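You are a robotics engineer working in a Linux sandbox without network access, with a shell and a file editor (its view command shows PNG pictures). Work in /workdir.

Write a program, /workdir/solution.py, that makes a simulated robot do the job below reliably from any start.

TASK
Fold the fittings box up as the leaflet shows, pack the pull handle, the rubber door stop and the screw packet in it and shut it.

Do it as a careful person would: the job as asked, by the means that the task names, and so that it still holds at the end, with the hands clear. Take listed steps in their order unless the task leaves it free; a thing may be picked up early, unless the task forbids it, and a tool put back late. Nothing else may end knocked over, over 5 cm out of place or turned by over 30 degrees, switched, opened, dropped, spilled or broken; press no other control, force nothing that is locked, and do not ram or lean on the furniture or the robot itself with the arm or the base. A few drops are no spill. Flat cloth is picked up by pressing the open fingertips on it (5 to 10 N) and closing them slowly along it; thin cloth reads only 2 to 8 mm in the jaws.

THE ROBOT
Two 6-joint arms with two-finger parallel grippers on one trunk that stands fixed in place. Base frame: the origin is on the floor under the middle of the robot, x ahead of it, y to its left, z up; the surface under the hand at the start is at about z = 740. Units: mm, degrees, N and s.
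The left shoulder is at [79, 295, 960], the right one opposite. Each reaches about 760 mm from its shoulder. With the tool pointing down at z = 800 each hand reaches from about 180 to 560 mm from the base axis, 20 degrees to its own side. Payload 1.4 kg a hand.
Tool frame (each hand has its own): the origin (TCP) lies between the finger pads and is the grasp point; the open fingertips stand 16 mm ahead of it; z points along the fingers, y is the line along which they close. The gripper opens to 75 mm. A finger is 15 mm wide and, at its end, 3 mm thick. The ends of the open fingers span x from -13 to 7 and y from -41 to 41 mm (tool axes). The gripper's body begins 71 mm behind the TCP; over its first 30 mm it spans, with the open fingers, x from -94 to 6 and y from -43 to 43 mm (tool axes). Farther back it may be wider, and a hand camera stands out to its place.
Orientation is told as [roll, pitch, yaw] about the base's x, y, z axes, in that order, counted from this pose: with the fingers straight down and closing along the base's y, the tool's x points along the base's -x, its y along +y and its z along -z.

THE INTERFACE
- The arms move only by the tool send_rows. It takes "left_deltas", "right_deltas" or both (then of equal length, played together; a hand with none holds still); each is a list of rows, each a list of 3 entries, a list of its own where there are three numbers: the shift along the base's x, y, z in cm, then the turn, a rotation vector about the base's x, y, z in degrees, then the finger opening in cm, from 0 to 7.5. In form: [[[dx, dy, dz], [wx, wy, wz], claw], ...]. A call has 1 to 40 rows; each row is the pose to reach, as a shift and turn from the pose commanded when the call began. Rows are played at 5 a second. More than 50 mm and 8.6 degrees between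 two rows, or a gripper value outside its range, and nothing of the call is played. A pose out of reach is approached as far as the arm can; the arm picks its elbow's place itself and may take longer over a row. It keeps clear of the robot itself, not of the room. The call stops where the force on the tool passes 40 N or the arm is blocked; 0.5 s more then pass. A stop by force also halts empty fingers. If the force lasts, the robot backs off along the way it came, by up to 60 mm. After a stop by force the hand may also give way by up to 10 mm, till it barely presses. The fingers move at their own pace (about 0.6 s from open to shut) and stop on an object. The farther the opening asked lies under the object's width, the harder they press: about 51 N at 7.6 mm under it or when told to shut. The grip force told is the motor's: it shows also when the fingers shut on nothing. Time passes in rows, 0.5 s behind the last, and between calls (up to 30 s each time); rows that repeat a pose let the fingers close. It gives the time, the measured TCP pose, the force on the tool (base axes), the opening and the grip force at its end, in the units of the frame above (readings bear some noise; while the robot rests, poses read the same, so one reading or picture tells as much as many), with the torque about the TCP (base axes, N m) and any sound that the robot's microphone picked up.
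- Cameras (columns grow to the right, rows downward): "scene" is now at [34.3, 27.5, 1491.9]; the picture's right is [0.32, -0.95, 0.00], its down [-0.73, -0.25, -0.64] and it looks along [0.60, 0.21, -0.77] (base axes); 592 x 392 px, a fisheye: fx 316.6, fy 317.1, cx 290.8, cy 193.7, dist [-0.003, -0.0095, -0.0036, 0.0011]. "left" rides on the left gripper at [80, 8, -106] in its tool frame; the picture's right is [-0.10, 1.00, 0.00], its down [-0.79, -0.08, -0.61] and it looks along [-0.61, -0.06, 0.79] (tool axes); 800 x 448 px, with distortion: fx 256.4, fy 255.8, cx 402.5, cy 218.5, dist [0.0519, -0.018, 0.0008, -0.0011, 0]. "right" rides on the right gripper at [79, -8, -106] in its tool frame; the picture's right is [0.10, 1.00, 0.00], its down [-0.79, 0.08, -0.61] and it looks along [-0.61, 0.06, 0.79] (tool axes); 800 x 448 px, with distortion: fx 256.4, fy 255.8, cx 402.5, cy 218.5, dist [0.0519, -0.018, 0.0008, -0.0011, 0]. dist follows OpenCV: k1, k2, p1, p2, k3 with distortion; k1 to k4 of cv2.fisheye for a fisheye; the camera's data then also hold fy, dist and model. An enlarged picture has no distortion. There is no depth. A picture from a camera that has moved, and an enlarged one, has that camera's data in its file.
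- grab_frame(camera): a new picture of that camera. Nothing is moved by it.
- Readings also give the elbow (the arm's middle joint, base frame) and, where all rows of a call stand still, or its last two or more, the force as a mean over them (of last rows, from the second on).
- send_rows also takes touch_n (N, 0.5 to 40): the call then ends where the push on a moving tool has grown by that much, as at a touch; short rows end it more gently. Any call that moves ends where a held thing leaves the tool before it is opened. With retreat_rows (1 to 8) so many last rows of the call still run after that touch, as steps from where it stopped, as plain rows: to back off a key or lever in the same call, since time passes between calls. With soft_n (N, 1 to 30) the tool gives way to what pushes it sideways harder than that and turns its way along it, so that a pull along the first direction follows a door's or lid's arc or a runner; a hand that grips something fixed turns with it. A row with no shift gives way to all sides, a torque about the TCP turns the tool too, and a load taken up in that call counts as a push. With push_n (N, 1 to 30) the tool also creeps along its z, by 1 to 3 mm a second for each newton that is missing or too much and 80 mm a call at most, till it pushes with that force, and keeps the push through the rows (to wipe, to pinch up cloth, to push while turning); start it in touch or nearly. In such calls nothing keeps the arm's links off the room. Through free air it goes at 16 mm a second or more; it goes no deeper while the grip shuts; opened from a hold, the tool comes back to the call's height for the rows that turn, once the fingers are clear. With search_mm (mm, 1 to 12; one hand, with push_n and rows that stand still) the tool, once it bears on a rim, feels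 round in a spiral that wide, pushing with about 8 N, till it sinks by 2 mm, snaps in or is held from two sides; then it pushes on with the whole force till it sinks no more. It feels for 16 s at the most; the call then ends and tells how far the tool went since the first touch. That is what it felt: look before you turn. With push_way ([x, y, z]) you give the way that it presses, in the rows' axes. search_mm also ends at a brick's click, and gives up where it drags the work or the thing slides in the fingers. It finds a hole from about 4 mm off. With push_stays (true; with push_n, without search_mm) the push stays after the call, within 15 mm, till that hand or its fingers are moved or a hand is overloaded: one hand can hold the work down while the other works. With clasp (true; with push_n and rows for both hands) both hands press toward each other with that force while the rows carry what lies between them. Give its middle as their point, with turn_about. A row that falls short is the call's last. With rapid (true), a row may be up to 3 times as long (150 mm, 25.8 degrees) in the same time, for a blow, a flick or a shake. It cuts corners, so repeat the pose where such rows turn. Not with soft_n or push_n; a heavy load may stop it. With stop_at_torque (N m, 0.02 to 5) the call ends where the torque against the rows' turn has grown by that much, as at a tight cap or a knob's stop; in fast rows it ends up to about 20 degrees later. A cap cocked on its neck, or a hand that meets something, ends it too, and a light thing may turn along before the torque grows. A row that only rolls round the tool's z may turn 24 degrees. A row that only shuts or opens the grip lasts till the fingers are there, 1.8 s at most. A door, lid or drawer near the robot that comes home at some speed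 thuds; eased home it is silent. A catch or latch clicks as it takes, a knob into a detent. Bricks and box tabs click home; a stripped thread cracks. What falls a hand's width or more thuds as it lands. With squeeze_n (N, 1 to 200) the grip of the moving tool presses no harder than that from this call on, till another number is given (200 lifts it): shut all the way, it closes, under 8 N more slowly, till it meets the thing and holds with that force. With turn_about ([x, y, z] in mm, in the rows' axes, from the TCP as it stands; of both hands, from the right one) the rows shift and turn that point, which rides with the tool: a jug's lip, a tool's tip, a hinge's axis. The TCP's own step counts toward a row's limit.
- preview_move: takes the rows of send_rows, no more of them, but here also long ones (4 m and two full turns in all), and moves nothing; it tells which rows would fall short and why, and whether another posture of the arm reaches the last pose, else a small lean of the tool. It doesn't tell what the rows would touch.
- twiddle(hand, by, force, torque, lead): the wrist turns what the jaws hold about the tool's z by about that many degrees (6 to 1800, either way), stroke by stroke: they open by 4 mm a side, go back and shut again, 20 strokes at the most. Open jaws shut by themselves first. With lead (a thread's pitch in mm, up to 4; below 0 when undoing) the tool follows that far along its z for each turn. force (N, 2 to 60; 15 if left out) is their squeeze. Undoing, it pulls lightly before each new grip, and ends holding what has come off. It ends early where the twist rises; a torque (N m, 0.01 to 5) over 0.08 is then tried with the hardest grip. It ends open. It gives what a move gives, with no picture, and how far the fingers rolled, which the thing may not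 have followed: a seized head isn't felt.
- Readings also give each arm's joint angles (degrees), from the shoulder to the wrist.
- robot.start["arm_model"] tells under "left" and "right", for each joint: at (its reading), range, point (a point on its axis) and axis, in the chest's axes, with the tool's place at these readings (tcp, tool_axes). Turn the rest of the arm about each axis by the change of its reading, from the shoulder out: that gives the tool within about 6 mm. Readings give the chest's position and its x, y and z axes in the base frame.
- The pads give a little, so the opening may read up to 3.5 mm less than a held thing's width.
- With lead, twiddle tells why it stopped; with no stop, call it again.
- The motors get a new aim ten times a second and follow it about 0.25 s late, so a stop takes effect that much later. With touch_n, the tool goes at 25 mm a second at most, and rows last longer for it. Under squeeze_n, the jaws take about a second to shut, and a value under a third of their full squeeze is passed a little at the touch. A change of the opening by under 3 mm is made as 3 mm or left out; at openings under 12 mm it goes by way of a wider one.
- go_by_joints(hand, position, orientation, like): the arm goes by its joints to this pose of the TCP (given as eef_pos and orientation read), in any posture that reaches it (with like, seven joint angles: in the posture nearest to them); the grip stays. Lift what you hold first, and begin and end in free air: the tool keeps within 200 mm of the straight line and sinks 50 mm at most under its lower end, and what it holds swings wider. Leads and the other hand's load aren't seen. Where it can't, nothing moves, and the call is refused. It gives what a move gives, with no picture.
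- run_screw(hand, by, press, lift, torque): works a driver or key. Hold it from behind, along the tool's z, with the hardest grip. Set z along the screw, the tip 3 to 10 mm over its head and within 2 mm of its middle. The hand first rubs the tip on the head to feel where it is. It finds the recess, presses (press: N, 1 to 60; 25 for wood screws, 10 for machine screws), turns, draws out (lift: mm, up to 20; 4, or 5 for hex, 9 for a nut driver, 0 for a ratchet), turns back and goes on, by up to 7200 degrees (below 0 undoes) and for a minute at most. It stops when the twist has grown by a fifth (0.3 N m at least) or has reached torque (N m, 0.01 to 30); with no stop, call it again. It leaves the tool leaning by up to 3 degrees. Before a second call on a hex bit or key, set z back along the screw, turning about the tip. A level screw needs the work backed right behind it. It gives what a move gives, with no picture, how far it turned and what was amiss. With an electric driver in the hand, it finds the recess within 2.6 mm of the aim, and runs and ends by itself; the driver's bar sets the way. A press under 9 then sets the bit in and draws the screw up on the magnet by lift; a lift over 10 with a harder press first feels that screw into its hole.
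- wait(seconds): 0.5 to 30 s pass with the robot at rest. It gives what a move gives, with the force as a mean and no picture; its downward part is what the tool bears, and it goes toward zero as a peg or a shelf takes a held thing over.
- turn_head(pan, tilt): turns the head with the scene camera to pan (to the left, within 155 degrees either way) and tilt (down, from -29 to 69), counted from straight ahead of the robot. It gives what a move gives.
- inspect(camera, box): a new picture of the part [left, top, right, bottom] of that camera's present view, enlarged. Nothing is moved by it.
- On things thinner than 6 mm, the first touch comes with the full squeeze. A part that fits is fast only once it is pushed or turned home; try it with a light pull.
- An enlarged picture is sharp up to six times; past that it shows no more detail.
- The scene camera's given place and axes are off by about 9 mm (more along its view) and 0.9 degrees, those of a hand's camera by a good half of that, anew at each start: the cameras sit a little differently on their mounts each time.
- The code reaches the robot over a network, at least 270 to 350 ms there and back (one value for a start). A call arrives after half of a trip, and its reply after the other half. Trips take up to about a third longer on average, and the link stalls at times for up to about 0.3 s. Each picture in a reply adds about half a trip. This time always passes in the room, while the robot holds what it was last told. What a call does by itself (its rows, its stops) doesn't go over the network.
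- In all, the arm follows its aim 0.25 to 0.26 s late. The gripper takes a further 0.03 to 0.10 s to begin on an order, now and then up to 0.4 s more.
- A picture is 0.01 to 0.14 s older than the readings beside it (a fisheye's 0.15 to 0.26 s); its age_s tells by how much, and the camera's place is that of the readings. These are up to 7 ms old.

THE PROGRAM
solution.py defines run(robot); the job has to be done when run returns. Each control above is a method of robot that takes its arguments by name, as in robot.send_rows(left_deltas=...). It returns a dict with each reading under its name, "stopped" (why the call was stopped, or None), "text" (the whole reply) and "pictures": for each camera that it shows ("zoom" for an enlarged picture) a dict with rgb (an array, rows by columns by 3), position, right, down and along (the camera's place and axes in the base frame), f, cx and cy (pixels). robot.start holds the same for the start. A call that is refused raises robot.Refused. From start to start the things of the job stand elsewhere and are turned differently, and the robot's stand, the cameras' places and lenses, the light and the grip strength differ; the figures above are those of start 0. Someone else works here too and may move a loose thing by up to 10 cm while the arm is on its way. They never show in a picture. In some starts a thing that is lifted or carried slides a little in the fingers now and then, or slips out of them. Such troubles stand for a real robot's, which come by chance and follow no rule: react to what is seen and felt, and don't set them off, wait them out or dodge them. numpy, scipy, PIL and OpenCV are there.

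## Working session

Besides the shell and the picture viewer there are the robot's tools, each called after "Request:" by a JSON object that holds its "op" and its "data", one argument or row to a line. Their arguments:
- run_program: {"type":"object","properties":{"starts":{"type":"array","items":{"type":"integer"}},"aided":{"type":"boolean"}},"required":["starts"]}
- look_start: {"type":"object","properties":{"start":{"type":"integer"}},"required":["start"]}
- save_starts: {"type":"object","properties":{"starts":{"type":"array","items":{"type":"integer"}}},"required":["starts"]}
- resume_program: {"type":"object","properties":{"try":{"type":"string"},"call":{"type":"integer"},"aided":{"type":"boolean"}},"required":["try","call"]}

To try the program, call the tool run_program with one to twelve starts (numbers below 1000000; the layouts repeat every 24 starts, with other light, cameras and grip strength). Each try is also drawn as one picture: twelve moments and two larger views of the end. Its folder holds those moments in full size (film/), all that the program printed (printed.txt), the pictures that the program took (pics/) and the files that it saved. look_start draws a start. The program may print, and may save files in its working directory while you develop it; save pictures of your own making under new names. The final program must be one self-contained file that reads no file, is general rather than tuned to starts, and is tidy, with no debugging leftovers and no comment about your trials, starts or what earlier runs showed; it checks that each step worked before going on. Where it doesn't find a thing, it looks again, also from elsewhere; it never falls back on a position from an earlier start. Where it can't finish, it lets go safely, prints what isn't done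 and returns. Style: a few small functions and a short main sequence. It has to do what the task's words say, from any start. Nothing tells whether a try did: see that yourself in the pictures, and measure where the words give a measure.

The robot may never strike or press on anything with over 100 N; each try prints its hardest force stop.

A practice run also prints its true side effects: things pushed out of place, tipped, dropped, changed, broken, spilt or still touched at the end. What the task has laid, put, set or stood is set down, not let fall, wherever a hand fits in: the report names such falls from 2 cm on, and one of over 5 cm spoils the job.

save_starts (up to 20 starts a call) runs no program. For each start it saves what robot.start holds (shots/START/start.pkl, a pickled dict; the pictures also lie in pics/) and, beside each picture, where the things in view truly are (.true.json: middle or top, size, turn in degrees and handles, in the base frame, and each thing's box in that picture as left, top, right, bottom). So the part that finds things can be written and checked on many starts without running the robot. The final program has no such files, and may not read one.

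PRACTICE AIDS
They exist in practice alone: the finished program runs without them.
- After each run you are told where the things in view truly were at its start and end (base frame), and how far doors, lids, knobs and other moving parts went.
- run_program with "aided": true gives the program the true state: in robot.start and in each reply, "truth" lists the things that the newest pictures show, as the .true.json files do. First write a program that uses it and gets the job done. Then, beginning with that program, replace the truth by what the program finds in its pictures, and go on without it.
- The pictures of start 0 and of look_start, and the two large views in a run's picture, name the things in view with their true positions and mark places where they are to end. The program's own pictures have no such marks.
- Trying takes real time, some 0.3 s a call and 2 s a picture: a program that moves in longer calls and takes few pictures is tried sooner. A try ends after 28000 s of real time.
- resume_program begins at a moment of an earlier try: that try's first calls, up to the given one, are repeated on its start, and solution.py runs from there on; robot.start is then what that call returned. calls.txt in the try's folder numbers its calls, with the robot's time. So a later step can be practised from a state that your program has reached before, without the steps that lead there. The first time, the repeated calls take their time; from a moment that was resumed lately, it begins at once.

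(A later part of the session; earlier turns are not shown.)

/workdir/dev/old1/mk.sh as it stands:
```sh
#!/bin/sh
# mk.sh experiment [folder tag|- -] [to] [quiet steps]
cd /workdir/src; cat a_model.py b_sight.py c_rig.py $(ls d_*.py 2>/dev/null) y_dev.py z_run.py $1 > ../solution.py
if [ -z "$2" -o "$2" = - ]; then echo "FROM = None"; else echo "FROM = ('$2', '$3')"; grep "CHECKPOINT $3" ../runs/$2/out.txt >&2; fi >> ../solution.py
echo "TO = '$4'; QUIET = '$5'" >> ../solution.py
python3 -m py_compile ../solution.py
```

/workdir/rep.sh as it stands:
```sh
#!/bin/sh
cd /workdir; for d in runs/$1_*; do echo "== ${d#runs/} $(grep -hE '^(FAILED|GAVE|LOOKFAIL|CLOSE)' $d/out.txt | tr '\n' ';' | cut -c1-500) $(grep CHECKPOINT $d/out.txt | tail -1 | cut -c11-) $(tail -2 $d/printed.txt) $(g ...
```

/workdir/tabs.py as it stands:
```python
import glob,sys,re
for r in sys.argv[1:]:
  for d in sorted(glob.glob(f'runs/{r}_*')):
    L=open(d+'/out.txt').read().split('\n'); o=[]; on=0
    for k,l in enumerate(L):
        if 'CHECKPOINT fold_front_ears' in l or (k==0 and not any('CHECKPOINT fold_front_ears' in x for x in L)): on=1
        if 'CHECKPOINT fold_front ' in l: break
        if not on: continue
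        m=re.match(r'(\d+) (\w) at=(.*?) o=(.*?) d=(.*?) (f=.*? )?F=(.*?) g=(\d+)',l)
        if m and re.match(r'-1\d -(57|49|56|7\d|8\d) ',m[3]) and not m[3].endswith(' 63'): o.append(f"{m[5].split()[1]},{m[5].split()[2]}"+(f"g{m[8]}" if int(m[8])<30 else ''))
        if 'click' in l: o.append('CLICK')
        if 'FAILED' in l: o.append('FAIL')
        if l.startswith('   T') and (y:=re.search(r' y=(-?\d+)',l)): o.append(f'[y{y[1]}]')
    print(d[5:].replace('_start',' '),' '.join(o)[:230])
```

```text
truly, at the end (base frame, mm): fittings box middle [402.0, -93.0, 741.0], turned -1.0 degrees; rubber door stop middle [338.0, -110.0, 753.0], turned 86.0 degrees; electric cross screwdriver middle [434.0, 470.0, 899.0], turned -90.0 degrees; way bar (green end pushed in: it drives in; red: o middle [429.0, 470.0, 848.0], slid to 5.0 (shut -5.0, open 5.0); hanger screw middle [320.0, 478.0, 762.0], turned 0.0 degrees; hanger screw middle [320.0, 453.0, 762.0], turned 0.0 degrees; hanger screw middle [320.0, 503.0, 762.0], turned 0.0 degrees; hanger screw middle [320.0, 528.0, 762.0], turned 0.0 degrees; screw block middle [320.0, 490.0, 750.0], turned -90.0 degrees; electric cross screwdriver shaft middle [435.0, 470.0, 795.0], turned to -0.0 degrees (shut 0.0, open 360.0); tool block middle [435.0, 470.0, 775.0], turned -90.0 degrees; nylon wheel middle [250.0, 730.0, 745.0], turned -90.0 degrees; fittings box wall top middle [401.0, -166.0, 791.0], turned to 87.7 degrees (shut 90.0, open 0.0); fittings box front wall middle [401.0, -170.0, 766.0], turned to 89.4 degrees (shut 90.0, open 0.0); fittings box inner wall middle [401.0, -162.0, 767.0], turned to 91.4 degrees (shut 90.0, open 0.0); fittings box lid flap middle [401.0, -159.0, 764.0], turned to 86.6 degrees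 (shut 90.0, open 0.0)
truly, parts that move: fittings box front wall turns from 90 (shut) to 0 (open) degrees: -0 at the start, -0.1 to 91 on the way, 89.4 at the end; fittings box lid turns from 90 (shut) to 0 (open) degrees: 0 at the start, -0.1 to 93.4 on the way, 93.4 at the end; fittings box wall top turns from 90 (shut) to 0 (open) degrees: -0 at the start, -0.5 to 87.9 on the way, 87.7 at the end; fittings box inner wall turns from 90 (shut) to 0 (open) degrees: -0 at the start, -0 to 110.3 on the way, 91.4 at the end; fittings box left lid wing turns from 90 (shut) to 0 (open) degrees: 0 at the start, 0 to 171.4 on the way, 91.3 at the end; fittings box lid flap turns from 90 (shut) to 0 (open) degrees: 0 at the start, 0 to 109.8 on the way, 86.6 at the end; fittings box back wall turns from 90 (shut) to 0 (open) degrees: -0 at the start, -0.1 to 90.6 on the way, 89.5 at the end; fittings box right front ear turns from 90 (shut) to 0 (open) degrees: -0 at the start, -0.9 to 137.4 on the way, 89.6 at the end

start 311: the program ran to its end; ended at 1360 s after 457 calls; force stops 0; side effects: none; picture: runs/121_start311/film.png
truly, at the start (base frame, mm): fittings box middle [360.0, 29.0, 741.0], turned -26.0 degrees; pull handle middle [337.0, 464.0, 750.0], turned 37.0 degrees; fittings box inside top [360.0, 30.0, 743.0], turned -26.0 degrees; rubber door stop middle [631.0, 340.0, 750.0], turned -157.0 degrees; screw packet middle [528.0, -202.0, 750.0], turned 106.0 degrees; fittings box wall top middle [303.0, -88.0, 741.0], turned to -0.0 degrees (shut 90.0, open 0.0); fittings box front wall middle [315.0, -62.0, 741.0], turned to -0.0 degrees (shut 90.0, open 0.0); fittings box inner wall middle [291.0, -112.0, 741.0], turned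 to -0.0 degrees (shut 90.0, open 0.0); fittings box left front ear middle [201.0, -8.0, 741.0], turned to -0.0 degrees (shut 90.0, open 0.0); fittings box left lid wing middle [343.0, 259.0, 741.0], turned to 0.0 degrees (shut 90.0, open 0.0); fittings box left back ear middle [290.0, 174.0, 741.0], turned to 0.0 degrees (shut 90.0, open 0.0); fittings box left side middle [246.0, 84.0, 741.0], turned to 0.0 degrees (shut 90.0, open 0.0); fittings box right front ear middle [428.0, -119.0, 741.0], turned to -0.0 degrees (shut 90.0, open 0.0); fittings box lid middle [446.0, 206.0, 741.0], turned to 0.0 degrees (shut 90.0, open 0.0); fittings box right side middle [473.0, -27.0, 741.0], turned to 0.0 degrees (shut 90.0, open 0.0); fittings box back wall middle [404.0, 120.0, 741.0], turned to -0.0 degrees (shut 90.0, open 0.0)
truly, at the end (base frame, mm): fittings box middle [406.0, -104.0, 741.0], turned -1.0 degrees; pull handle middle [395.0, -50.0, 753.0], turned -2.0 degrees; fittings box inside top [406.0, -102.0, 743.0], turned -1.0 degrees; rubber door stop middle [346.0, -109.0, 753.0], turned -175.0 degrees; screw packet middle [428.0, -117.0, 753.0], turned -1.0 degrees; electric cross screwdriver middle [484.0, 570.0, 899.0], turned -90.0 degrees; way bar (green end pushed in: it drives in; red: o middle [479.0, 570.0, 848.0], slid to 5.0 (shut -5.0, open 5.0); screw block middle [370.0, 590.0, 750.0], turned -90.0 degrees; electric cross screwdriver shaft middle [485.0, 570.0, 795.0], turned to -0.0 degrees (shut 0.0, open 360.0); tool block middle [485.0, 570.0, 775.0], turned -90.0 degrees; hub cap middle [300.0, 760.0, 745.0], turned 0.0 degrees; fittings box wall top middle [405.0, -177.0, 791.0], turned to 88.3 degrees (shut 90.0, open 0.0); fittings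 box front wall middle [405.0, -181.0, 766.0], turned to 89.4 degrees (shut 90.0, open 0.0); fittings box inner wall middle [405.0, -173.0, 767.0], turned to 90.8 degrees (shut 90.0, open 0.0); fittings box left side middle [304.0, -102.0, 766.0], turned to 89.1 degrees (shut 90.0, open 0.0)
truly, parts that move: fittings box wall top turns from 90 (shut) to 0 (open) degrees: -0 at the start, -0 to 93.6 on the way, 88.3 at the end; fittings box front wall turns from 90 (shut) to 0 (open) degrees: -0 at the start, -0.1 to 91.6 on the way, 89.4 at the end; fittings box inner wall turns from 90 (shut) to 0 (open) degrees: -0 at the start, -0 to 106.4 on the way, 90.8 at the end; fittings box left front ear turns from 90 (shut) to 0 (open) degrees: -0 at the start, -5.7 to 140.5 on the way, 89.6 at the end; fittings box left lid wing turns from 90 (shut) to 0 (open) degrees: 0 at the start, 0 to 170.4 on the way, 88.8 at the end; fittings box left back ear turns from 90 (shut) to 0 (open) degrees: 0 at the start, -5.7 to 163.6 on the way, 88.2 at the end; fittings box left side turns from 90 (shut) to 0 (open) degrees: 0 at the start, 0 to 137.5 on the way, 89.1 at the end; fittings box right front ear turns from 90 (shut) to 0 (open) degrees: -0 at the start, -0.7 to 142.7 on the way, 89.6 at the end

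start 313: the program ran to its end; ended at 1116 s after 393 calls; force stops 0; side effects: none; picture: runs/121_start313/film.png
truly, at the start (base frame, mm): fittings box middle [489.0, -105.0, 741.0], turned 2.0 degrees; pull handle middle [587.0, 306.0, 750.0], turned -35.0 degrees; fittings box inside top [489.0, -104.0, 743.0], turned 2.0 degrees; rubber door stop middle [446.0, 262.0, 750.0], turned -62.0 degrees; screw packet middle [679.0, -95.0, 750.0], turned 38.0 degrees; fittings box left side middle [363.0, -110.0, 741.0], turned to 0.0 degrees (shut 90.0, open 0.0); fittings box left back ear middle [360.0, -9.0, 741.0], turned to 0.0 degrees (shut 90.0, open 0.0); fittings box left front ear middle [367.0, -212.0, 741.0], turned to -0.0 degrees (shut 90.0, open 0.0); fittings box left lid wing middle [367.0, 91.0, 741.0], turned to 0.0 degrees (shut 90.0, open 0.0); fittings box back wall middle [486.0, -4.0, 741.0], turned to -0.0 degrees (shut 90.0, open 0.0); fittings box front wall middle [493.0, -207.0, 741.0], turned to -0.0 degrees (shut 90.0, open 0.0); fittings box wall top middle [494.0, -235.0, 741.0], turned to -0.0 degrees (shut 90.0, open 0.0); fittings box lid middle [482.0, 92.0, 741.0], turned to 0.0 degrees (shut 90.0, open 0.0); fittings box lid flap middle [479.0, 183.0, 741.0], turned to 0.0 degrees (shut 90.0, open 0.0); fittings box inner wall middle [495.0, -262.0, 741.0], turned to -0.0 degrees (shut 90.0, open 0.0); fittings box right side middle [615.0, -101.0, 741.0], turned to 0.0 degrees (shut 90.0, open 0.0)
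truly, at the end (base frame, mm): fittings box middle [394.0, -93.0, 741.0], turned 0.0 degrees; rubber door stop middle [333.0, -100.0, 753.0], turned -62.0 degrees; hanger screw middle [470.0, 478.0, 762.0], turned 0.0 degrees; hanger screw middle [470.0, 453.0, 762.0], turned 0.0 degrees; hanger screw middle [470.0, 503.0, 762.0], turned 0.0 degrees; hanger screw middle [470.0, 528.0, 762.0], turned 0.0 degrees; screw block middle [470.0, 490.0, 750.0], turned -90.0 degrees; electric cross screwdriver middle [584.0, 470.0, 899.0], turned -90.0 degrees; way bar (green end pushed in: it drives in; red: o middle [579.0, 470.0, 848.0], slid to 5.0 (shut -5.0, open 5.0); nylon wheel middle [400.0, 730.0, 745.0], turned -90.0 degrees; fittings box wall top middle [394.0, -166.0, 791.0], turned to 88.3 degrees (shut 90.0, open 0.0); electric cross screwdriver shaft middle [585.0, 470.0, 795.0], turned to -0.0 degrees (shut 0.0, open 360.0); fittings box front wall middle [394.0, -169.0, 766.0], turned to 89.4 degrees (shut 90.0, open 0.0); tool block middle [585.0, 470.0, 775.0], turned -90.0 degrees; fittings box inner wall middle [394.0, -162.0, 767.0], turned to 90.8 degrees (shut 90.0, open 0.0); fittings box lid flap middle [394.0, -158.0, 764.0], turned to 84.9 degrees (shut 90.0, open 0.0)
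truly, parts that move: fittings box left side turns from 90 (shut) to 0 (open) degrees: 0 at the start, 0 to 138.5 on the way, 89.6 at the end; fittings box left back ear turns from 90 (shut) to 0 (open) degrees: 0 at the start, -7.9 to 165.1 on the way, 91.6 at the end; fittings box left front ear turns from 90 (shut) to 0 (open) degrees: -0 at the start, -8 to 138.6 on the way, 89.6 at the end; fittings box left lid wing turns from 90 (shut) to 0 (open) degrees: 0 at the start, 0 to 163.4 on the way, 87.9 at the end; fittings box back wall turns from 90 (shut) to 0 (open) degrees: -0 at the start, -0 to 90.5 on the way, 87.8 at the end; fittings box front wall turns from 90 (shut) to 0 (open) degrees: -0 at the start, -0.1 to 91.5 on the way, 89.4 at the end; fittings box wall top turns from 90 (shut) to 0 (open) degrees: -0 at the start, -0 to 90.7 on the way, 88.3 at the end; fittings box lid turns from 90 (shut) to 0 (open) degrees: 0 at the start, -0.1 to 94.8 on the way, 94.8 at the end

start 315: the program ran to its end; ended at 1299 s after 447 calls; force stops 0; side effects: none; picture: runs/121_start315/film.png
truly, at the start (base frame, mm): fittings box middle [422.0, -105.0, 741.0], turned -169.0 degrees; pull handle middle [515.0, 173.0, 750.0], turned -90.0 degrees; fittings box inside top [422.0, -107.0, 743.0], turned -169.0 degrees; rubber door stop middle [348.0, 220.0, 750.0], turned -158.0 degrees; screw packet middle [745.0, -393.0, 750.0], turned 98.0 degrees; fittings box inner wall middle [391.0, 49.0, 741.0], turned to 0.0 degrees (shut 90.0, open 0.0); fittings box wall top middle [396.0, 22.0, 741.0], turned to -0.0 degrees (shut 90.0, open 0.0); fittings box front wall middle [402.0, -6.0, 741.0], turned to -0.0 degrees (shut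 90.0, open 0.0); fittings box right front ear middle [278.0, -29.0, 741.0], turned to -0.0 degrees (shut 90.0, open 0.0); fittings box right side middle [298.0, -130.0, 741.0], turned to 0.0 degrees (shut 90.0, open 0.0); fittings box right back ear middle [318.0, -228.0, 741.0], turned to 0.0 degrees (shut 90.0, open 0.0); fittings box left front ear middle [525.0, 20.0, 741.0], turned to -0.0 degrees (shut 90.0, open 0.0); fittings box back wall middle [442.0, -204.0, 741.0], turned to -0.0 degrees (shut 90.0, open 0.0); fittings box right lid wing middle [348.0, -324.0, 741.0], turned to 0.0 degrees (shut 90.0, open 0.0); fittings box lid middle [461.0, -298.0, 741.0], turned to 0.0 degrees (shut 90.0, open 0.0); fittings box left side middle [545.0, -80.0, 741.0], turned to 0.0 degrees (shut 90.0, open 0.0)
truly, at the end (base frame, mm): fittings box middle [401.0, 92.0, 741.0], turned -177.0 degrees; fittings box inside top [401.0, 90.0, 743.0], turned -177.0 degrees; rubber door stop middle [342.0, 106.0, 753.0], turned -154.0 degrees; hub cap middle [400.0, 605.0, 745.0], turned 0.0 degrees; hanger screw middle [470.0, 453.0, 762.0], turned 0.0 degrees; hanger screw middle [470.0, 528.0, 762.0], turned 0.0 degrees; screw block middle [470.0, 490.0, 750.0], turned -90.0 degrees; hub cap middle [400.0, 660.0, 745.0], turned 0.0 degrees; electric cross screwdriver middle [584.0, 470.0, 899.0], turned -90.0 degrees; way bar (green end pushed in: it drives in; red: o middle [579.0, 470.0, 848.0], slid to 5.0 (shut -5.0, open 5.0); fittings box wall top middle [397.0, 165.0, 791.0], turned to 84.0 degrees (shut 90.0, open 0.0); nylon wheel middle [400.0, 730.0, 745.0], turned -90.0 degrees; fittings box front wall middle [396.0, 169.0, 766.0], turned to 89.4 degrees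 (shut 90.0, open 0.0); fittings box inner wall middle [397.0, 162.0, 767.0], turned to 95.1 degrees (shut 90.0, open 0.0); electric cross screwdriver shaft middle [585.0, 470.0, 795.0], turned to -0.0 degrees (shut 0.0, open 360.0); fittings box lid flap middle [397.0, 158.0, 764.0], turned to 87.3 degrees (shut 90.0, open 0.0)
truly, parts that move: fittings box inner wall turns from 90 (shut) to 0 (open) degrees: 0 at the start, -0.7 to 111.1 on the way, 95.1 at the end; fittings box wall top turns from 90 (shut) to 0 (open) degrees: -0 at the start, -0 to 84.1 on the way, 84 at the end; fittings box front wall turns from 90 (shut) to 0 (open) degrees: -0 at the start, -0.1 to 90.7 on the way, 89.4 at the end; fittings box right front ear turns from 90 (shut) to 0 (open) degrees: -0 at the start, -2.2 to 140.8 on the way, 89.6 at the end; fittings box right side turns from 90 (shut) to 0 (open) degrees: 0 at the start, 0 to 136 on the way, 89.5 at the end; fittings box right back ear turns from 90 (shut) to 0 (open) degrees: 0 at the start, -2.2 to 164.6 on the way, 89.6 at the end; fittings box left front ear turns from 90 (shut) to 0 (open) degrees: -0 at the start, -9.8 to 139 on the way, 89.6 at the end; fittings box back wall turns from 90 (shut) to 0 (open) degrees: -0 at the start, -0 to 90.5 on the way, 89.8 at the end

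start 316: the program ran to its end; ended at 1014 s after 356 calls; force stops 0; side effects: none; picture: runs/121_start316/film.png
truly, at the start (base frame, mm): fittings box middle [369.0, 29.0, 741.0], turned 156.0 degrees; pull handle middle [519.0, 348.0, 750.0], turned -47.0 degrees; fittings box inside top [368.0, 28.0, 743.0], turned 156.0 degrees; rubber door stop middle [329.0, 322.0, 750.0], turned -165.0 degrees; screw packet middle [448.0, -376.0, 750.0], turned -45.0 degrees; fittings box back wall middle [327.0, -63.0, 741.0], turned to -0.0 degrees (shut 90.0, open 0.0); fittings box right back ear middle [213.0, -11.0, 741.0], turned to 0.0 degrees (shut 90.0, open 0.0); fittings box lid middle [288.0, -151.0, 741.0], turned to 0.0 degrees (shut 90.0, open 0.0); fittings box right lid wing middle [181.0, -106.0, 741.0], turned to 0.0 degrees (shut 90.0, open 0.0); electric cross screwdriver middle [484.0, 470.0, 899.0], turned -90.0 degrees; hanger screw middle [370.0, 503.0, 762.0], turned 0.0 degrees; hanger screw middle [370.0, 478.0, 762.0], turned 0.0 degrees; hanger screw middle [370.0, 528.0, 762.0], turned 0.0 degrees; hanger screw middle [370.0, 453.0, 762.0], turned 0.0 degrees; fittings box right side middle [254.0, 81.0, 741.0], turned to 0.0 degrees (shut 90.0, open 0.0); hub cap middle [300.0, 605.0, 745.0], turned 0.0 degrees
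truly, at the end (base frame, mm): fittings box middle [392.0, 84.0, 741.0], turned 179.0 degrees; pull handle middle [387.0, 47.0, 753.0], turned -1.0 degrees; rubber door stop middle [330.0, 103.0, 753.0], turned 179.0 degrees; hanger screw middle [370.0, 478.0, 762.0], turned 0.0 degrees; electric cross screwdriver middle [484.0, 470.0, 899.0], turned -90.0 degrees; hanger screw middle [370.0, 503.0, 762.0], turned 0.0 degrees; hanger screw middle [370.0, 528.0, 762.0], turned 0.0 degrees; screw block middle [370.0, 490.0, 750.0], turned -90.0 degrees; hub cap middle [300.0, 605.0, 745.0], turned 0.0 degrees; hub cap middle [300.0, 660.0, 745.0], turned 0.0 degrees; tool block middle [485.0, 470.0, 775.0], turned -90.0 degrees; nylon wheel middle [300.0, 730.0, 745.0], turned -90.0 degrees; fittings box right front ear middle [321.0, 159.0, 766.0], turned to 89.6 degrees (shut 90.0, open 0.0); fittings box wall top middle [393.0, 158.0, 791.0], turned to 87.2 degrees (shut 90.0, open 0.0); fittings box front wall middle [393.0, 161.0, 766.0], turned to 89.4 degrees (shut 90.0, open 0.0); fittings box inner wall middle [393.0, 154.0, 767.0], turned to 92.0 degrees (shut 90.0, open 0.0)
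truly, parts that move: fittings box back wall turns from 90 (shut) to 0 (open) degrees: -0 at the start, -0 to 90.5 on the way, 89.2 at the end; fittings box right back ear turns from 90 (shut) to 0 (open) degrees: 0 at the start, -8 to 163 on the way, 91.1 at the end; fittings box lid turns from 90 (shut) to 0 (open) degrees: 0 at the start, 0 to 93.5 on the way, 93.5 at the end; fittings box right lid wing turns from 90 (shut) to 0 (open) degrees: 0 at the start, 0 to 167.8 on the way, 87.9 at the end; fittings box right side turns from 90 (shut) to 0 (open) degrees: 0 at the start, 0 to 138.5 on the way, 89.6 at the end; way bar (green end pushed in: it drives in; red: o slides from -5 (shut) to 5 (open) mm: 5 at the start, 5 to 5 on the way, 5 at the end; electric cross screwdriver shaft turns from 0 (shut) to 360 (open) degrees: -0 at the start, -0 to -0 on the way, -0 at the end; fittings box lid flap turns from 90 (shut) to 0 (open) degrees: 0 at the start, 0 to 112.9 on the way, 85.5 at the end

start 317: the program ran to its end; ended at 1108 s after 383 calls; force stops 0; side effects: none; picture: runs/121_start317/film.png
truly, at the start (base frame, mm): fittings box middle [455.0, -45.0, 741.0], turned -22.0 degrees; pull handle middle [651.0, 240.0, 750.0], turned 128.0 degrees; fittings box inside top [456.0, -44.0, 743.0], turned -22.0 degrees; rubber door stop middle [505.0, 334.0, 750.0], turned 179.0 degrees; screw packet middle [641.0, -370.0, 750.0], turned 121.0 degrees; fittings box left front ear middle [300.0, -92.0, 741.0], turned to -0.0 degrees (shut 90.0, open 0.0); fittings box left back ear middle [377.0, 96.0, 741.0], turned to 0.0 degrees (shut 90.0, open 0.0); fittings box left lid wing middle [424.0, 184.0, 741.0], turned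 to 0.0 degrees (shut 90.0, open 0.0); fittings box left side middle [338.0, 3.0, 741.0], turned to 0.0 degrees (shut 90.0, open 0.0); fittings box wall top middle [406.0, -165.0, 741.0], turned to -0.0 degrees (shut 90.0, open 0.0); fittings box front wall middle [417.0, -139.0, 741.0], turned to -0.0 degrees (shut 90.0, open 0.0); fittings box inner wall middle [396.0, -190.0, 741.0], turned to -0.0 degrees (shut 90.0, open 0.0); fittings box back wall middle [494.0, 48.0, 741.0], turned to -0.0 degrees (shut 90.0, open 0.0); fittings box lid middle [530.0, 137.0, 741.0], turned to 0.0 degrees (shut 90.0, open 0.0); fittings box lid flap middle [565.0, 222.0, 741.0], turned to 0.0 degrees (shut 90.0, open 0.0); fittings box right front ear middle [533.0, -188.0, 741.0], turned to -0.0 degrees (shut 90.0, open 0.0)
truly, at the end (base frame, mm): fittings box middle [386.0, -98.0, 741.0], turned -3.0 degrees; rubber door stop middle [329.0, -102.0, 753.0], turned -168.0 degrees; screw packet middle [405.0, -116.0, 753.0], turned 177.0 degrees; hanger screw middle [470.0, 478.0, 762.0], turned 0.0 degrees; hanger screw middle [470.0, 453.0, 762.0], turned 0.0 degrees; hanger screw middle [470.0, 503.0, 762.0], turned 0.0 degrees; screw block middle [470.0, 490.0, 750.0], turned -90.0 degrees; electric cross screwdriver middle [584.0, 470.0, 899.0], turned -90.0 degrees; way bar (green end pushed in: it drives in; red: o middle [579.0, 470.0, 848.0], slid to 5.0 (shut -5.0, open 5.0); fittings box wall top middle [382.0, -171.0, 791.0], turned to 88.0 degrees (shut 90.0, open 0.0); nylon wheel middle [400.0, 730.0, 745.0], turned -90.0 degrees; fittings box front wall middle [382.0, -175.0, 766.0], turned to 89.4 degrees (shut 90.0, open 0.0); fittings box inner wall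 middle [382.0, -168.0, 767.0], turned to 91.2 degrees (shut 90.0, open 0.0); electric cross screwdriver shaft middle [585.0, 470.0, 795.0], turned to -0.0 degrees (shut 0.0, open 360.0); fittings box lid flap middle [383.0, -163.0, 764.0], turned to 84.9 degrees (shut 90.0, open 0.0); tool block middle [585.0, 470.0, 775.0], turned -90.0 degrees
truly, parts that move: fittings box left front ear turns from 90 (shut) to 0 (open) degrees: -0 at the start, -2.3 to 140.2 on the way, 89.6 at the end; fittings box left back ear turns from 90 (shut) to 0 (open) degrees: 0 at the start, -2.3 to 163.9 on the way, 89.5 at the end; fittings box left lid wing turns from 90 (shut) to 0 (open) degrees: 0 at the start, 0 to 168.4 on the way, 88.4 at the end; fittings box left side turns from 90 (shut) to 0 (open) degrees: 0 at the start, 0 to 136 on the way, 89.6 at the end; fittings box wall top turns from 90 (shut) to 0 (open) degrees: -0 at the start, -0 to 91.8 on the way, 88 at the end; fittings box front wall turns from 90 (shut) to 0 (open) degrees: -0 at the start, -0.1 to 90.5 on the way, 89.4 at the end; fittings box inner wall turns from 90 (shut) to 0 (open) degrees: -0 at the start, -0 to 103.4 on the way, 91.2 at the end; fittings box back wall turns from 90 (shut) to 0 (open) degrees: -0 at the start, -0 to 90.5 on the way, 87.6 at the end
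```

```bash
cd /workdir; r=$(ls runs | tail -1 | cut -c1-3); ./rep.sh $r; python3 tabs.py $r
```

```text
== 121_start304 FAILED 179 the front wall's tabs are not in their slots ;  shut 373 t=1060   195 ['heard: click, click']; pull g16;pull g16;scre g39;rubb g36;rubb g35; drv1
== 121_start305   shut 327 t=936   173 ['heard: click, click']; scre g41;pull g16;rubb g36;scre g39; drv1
== 121_start306 CLOSE 215 21 3 16 start_fold;  shut 369 t=1053   174 ['heard: click, click']; scre g39;pull;pull g16;scre g39;rubb g35;rubb g35; drv1
== 121_start307 CLOSE 120 20 3 11 start_fold;CLOSE 121 21 3 11 start_fold;  shut 380 t=1100   209 ['heard: click, click']; pull g16;scre g39;pull g16;rubb g35;scre g39; drv1
== 121_start308   shut 366 t=1063   185 ['heard: click, click']; pull g17;scre g59;pull;pull g6;rubb g36;scre g39; drv1
== 121_start309   shut 348 t=972   168 ['heard: click, click']; pull g16;pull g16;rubb g35;scre g39; drv1
== 121_start310 CLOSE 125 21 16 3 pinch_ear;CLOSE 126 21 16 3 pinch_ear;CLOSE 127 21 16 3 pinch_ear;FAILED 199 the front wall's tabs are not in their slots ;  shut 402 t=1144   37 ['stopped in row 6 (left hand): the held thing left the tool; the commanded pose is now the measured one']; 213 ['heard: click, click']; 336 ['heard: thud', 'stopped in row 13 (left hand): the held thing left the tool; the commanded pose is now the measured one'; pull;pull g6;pull g6;rubb g35;rubb g36;scre g39; drv1
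== 121_start311 FAILED 369 the lid is not shut ;FAILED 398 the lid is not shut ;FAILED 427 the lid is not shut ;FAILED 456 the lid is not shut ;GAVE UP the lid is not shut;  pack 342 t=970   170 ['heard: click, click']; scre g39;pull g16;scre g39;rubb g35;rubb g36; drv1
== 121_start313 FAILED 201 the front wall's tabs are not in their slots ;  shut 392 t=1103   222 ['heard: click, click']; rubb g35;scre g40;pull g16;rubb g36;scre g39; drv1
== 121_start315 FAILED 199 the front wall's tabs are not in their slots ;FAILED 415 the lid is not shut ;  shut 446 t=1285   219 ['heard: click, click']; pull g16;rubb g35;pull g16;rubb g35;scre g59;scre;scre g59; drv1
== 121_start316 FAILED 177 the front wall's tabs are not in their slots ;  shut 355 t=1000   191 ['heard: click, click']; rubb g36;pull g16;rubb g36;scre g39; drv1
== 121_start317 FAILED 214 the box did not stay where it was pinned ;LOOKFAIL the box did not stay where it was pinned;  shut 382 t=1094   185 ['heard: click, click']; pull g17;pull g16;rubb g35;scre g39;scre g39; drv1
121 304 5,7 1,9 4,7 4,10 -16,-19 -25,-14 -6,14g6 -2,21g2 -9,3 FAIL 10,19 10,17 -1,-12 -2,-6 5,-2g9 -7,0g9 CLICK -5,-3g14 -4,-11g22 -2,0 [y101]
121 305 14,14 3,5 9,12 14,2g9 0,6g8 CLICK [y-96]
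121 306 5,6 1,4 -7,-7 3,-1g9 -8,0g8 [y108] CLICK
121 307 8,9 -3,-10 -1,-5 9,-3g9 -3,1g8 CLICK -6,-3g15 -5,-10g22 0,-1 [y-99]
121 308 [y-90] 11,13 -2,-9 -4,-7 7,-2g9 -4,2g8 CLICK -5,-3g14 -4,-13g22 -1,0 [y-94]
121 309 [y104] 11,11 6,10 -3,-8 -3,-3 13,0g18 -4,3g8 CLICK [y106]
121 310 18,14 2,11 2,7 4,7 4,9 4,12 3,12 -15,-21 -23,-16 9,13g2 -2,16g2 -8,3 FAIL [y-96] 13,16 -3,-11 -5,-6 1,-2g9 -11,1g9 CLICK -6,-2g14 -4,-7g22 0,0 [y-108]
121 311 12,14 13,13 2,-10 -1,-7 10,-1g16 -7,-1g8 CLICK -5,-5g14 -3,-7g22 -2,0 [y-101]
121 313 7,6 1,9 4,9 4,11 -14,-19 -26,-15 -8,14g6 -3,23g2 -12,1 FAIL [y-95] 12,18 13,16 -2,-11 -2,-5 10,-1g9 -3,2g9 CLICK -5,-2g14 -4,-8g22 0,-1 [y-102]
121 315 -12,-18 -17,-20 -27,-14 0,14g3 -7,19g2 -12,2 FAIL [y91] 8,12 5,7 8,14 11,7g10 -3,11g8 -4,6g12 -5,-17g22 0,1 CLICK
121 316 2,7 1,8 -15,-22 -25,-15 6,16g3 -4,20g2 -10,3 FAIL 8,19 -2,-9 -4,-4 8,-3g9 -4,1g8 CLICK -5,-3g14 -3,-7g22 -1,0 [y85]
121 317 18,8 9,10 -2,-8 -2,-4 13,1g16 -4,1g9 CLICK -5,-3g14 -3,-11g22 1,1 [y-94]
```

```bash
cd /workdir && ls && wc -l src/*.py && cat seg.sh rep.sh mk.sh final.sh && ./rep.sh 121
```

```text
__pycache__
cal.py
cal2.py
cal3.py
clr.py
coll.py
dev
dry.py
dry2.py
dry3.py
dstep.py
e.py
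ed.py
ends.py
final.sh
findtest.py
fit2.py
fitv.py
forces.py
fr.py
kc.py
kc2.py
kc3.py
last.sh
lay.py
lf.py
lf2.py
m.png
m0.png
m1.png
miss.py
mk.sh
mont.py
mq.py
mv.py
off.py
ord.sh
pics
plan.py
poses.py
q.py
rep.sh
runs
sd.py
seg.sh
selfclr.py
sh.py
sh.sh
shots
solution.py
src
start0
sum.sh
summ.py
t1.py
t10.py
t11.py
t12.py
t2.py
t3.py
t4.py
t5.py
t6.py
t7.py
t8.py
t9.py
tabs.py
tips.py
v.py
zs.py
  253 src/a_model.py
  351 src/b_sight.py
  217 src/c_rig.py
  203 src/d_look.py
  246 src/e_things.py
  362 src/f_fold.py
   97 src/g_shut.py
   36 src/x_main.py
  148 src/y_dev.py
   13 src/z_run.py
 1926 total
#!/bin/sh
# seg.sh run from to
awk -v a=$2 -v b=$3 '{n=($1=="T"||$1=="NOTE"||$1=="CLIP"||$1=="CLOSE")?$2:$1} n+0>=a&&n+0<=b' /workdir/runs/$1/out.txt | sed -E 's/ err \[.*//; s/ f=0 0 0//' | cut -c1-130; echo
#!/bin/sh
cd /workdir; for d in runs/$1_*; do echo "== ${d#runs/} $(grep -hE '^(FAILED|GAVE|LOOKFAIL|CLOSE)' $d/out.txt | tr '\n' ';' | cut -c1-500) $(grep CHECKPOINT $d/out.txt | tail -1 | cut -c11-) $(tail -2 $d/printed.txt) $(grep -h '^NOTE' $d/out.txt | cut -c5-130 | tr '\n' ';') $(grep -h '^PICK' $d/out.txt | cut -d' ' -f3,6 | tr '\n' ';') drv$(grep -c DRIVER $d/out.txt)"; done
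#!/bin/sh
# [PEEK="steps"|all] [ADOPT=1] [TRIES=n] [EXP=file] mk.sh [folder tag|- -] [to]
cd /workdir/src; cat [a-z]_*.py $EXP > ../solution.py
if [ -z "$1" -o "$1" = - ]; then echo "FROM = None"; else echo "FROM = ('$1', '$2')"; grep "CHECKPOINT $2" ../runs/$1_*/out.txt >&2; fi >> ../solution.py
echo "TO = '$3'; PEEKS = '$PEEK'; ADOPT = ${ADOPT:-0}; TRIES = ${TRIES:-3}" >> ../solution.py
python3 -m py_compile ../solution.py
#!/bin/sh
cd /workdir; python3 - <<'P'
import glob,re
parts=[open(f).read().strip('\n') for f in sorted(glob.glob('src/[a-x]_*.py'))]
s='\n\n\n'.join(parts)+'\n'
s=re.sub(r'^ *peek\(.*\)\n','',s,flags=re.M)
open('solution.py','w').write(s)
P
python3 -m py_compile solution.py; wc -l solution.py; grep -n "peek\|print(\|open(\|truth" solution.py
== 121_start304 FAILED 179 the front wall's tabs are not in their slots ;  shut 373 t=1060   195 ['heard: click, click']; pull g16;pull g16;scre g39;rubb g36;rubb g35; drv1
== 121_start305   shut 327 t=936   173 ['heard: click, click']; scre g41;pull g16;rubb g36;scre g39; drv1
== 121_start306 CLOSE 215 21 3 16 start_fold;  shut 369 t=1053   174 ['heard: click, click']; scre g39;pull;pull g16;scre g39;rubb g35;rubb g35; drv1
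== 121_start307 CLOSE 120 20 3 11 start_fold;CLOSE 121 21 3 11 start_fold;  shut 380 t=1100   209 ['heard: click, click']; pull g16;scre g39;pull g16;rubb g35;scre g39; drv1
== 121_start308   shut 366 t=1063   185 ['heard: click, click']; pull g17;scre g59;pull;pull g6;rubb g36;scre g39; drv1
== 121_start309   shut 348 t=972   168 ['heard: click, click']; pull g16;pull g16;rubb g35;scre g39; drv1
== 121_start310 CLOSE 125 21 16 3 pinch_ear;CLOSE 126 21 16 3 pinch_ear;CLOSE 127 21 16 3 pinch_ear;FAILED 199 the front wall's tabs are not in their slots ;  shut 402 t=1144   37 ['stopped in row 6 (left hand): the held thing left the tool; the commanded pose is now the measured one']; 213 ['heard: click, click']; 336 ['heard: thud', 'stopped in row 13 (left hand): the held thing left the tool; the commanded pose is now the measured one'; pull;pull g6;pull g6;rubb g35;rubb g36;scre g39; drv1
== 121_start311 FAILED 369 the lid is not shut ;FAILED 398 the lid is not shut ;FAILED 427 the lid is not shut ;FAILED 456 the lid is not shut ;GAVE UP the lid is not shut;  pack 342 t=970   170 ['heard: click, click']; scre g39;pull g16;scre g39;rubb g35;rubb g36; drv1
== 121_start313 FAILED 201 the front wall's tabs are not in their slots ;  shut 392 t=1103   222 ['heard: click, click']; rubb g35;scre g40;pull g16;rubb g36;scre g39; drv1
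== 121_start315 FAILED 199 the front wall's tabs are not in their slots ;FAILED 415 the lid is not shut ;  shut 446 t=1285   219 ['heard: click, click']; pull g16;rubb g35;pull g16;rubb g35;scre g59;scre;scre g59; drv1
== 121_start316 FAILED 177 the front wall's tabs are not in their slots ;  shut 355 t=1000   191 ['heard: click, click']; rubb g36;pull g16;rubb g36;scre g39; drv1
== 121_start317 FAILED 214 the box did not stay where it was pinned ;LOOKFAIL the box did not stay where it was pinned;  shut 382 t=1094   185 ['heard: click, click']; pull g17;pull g16;rubb g35;scre g39;scre g39; drv1
```

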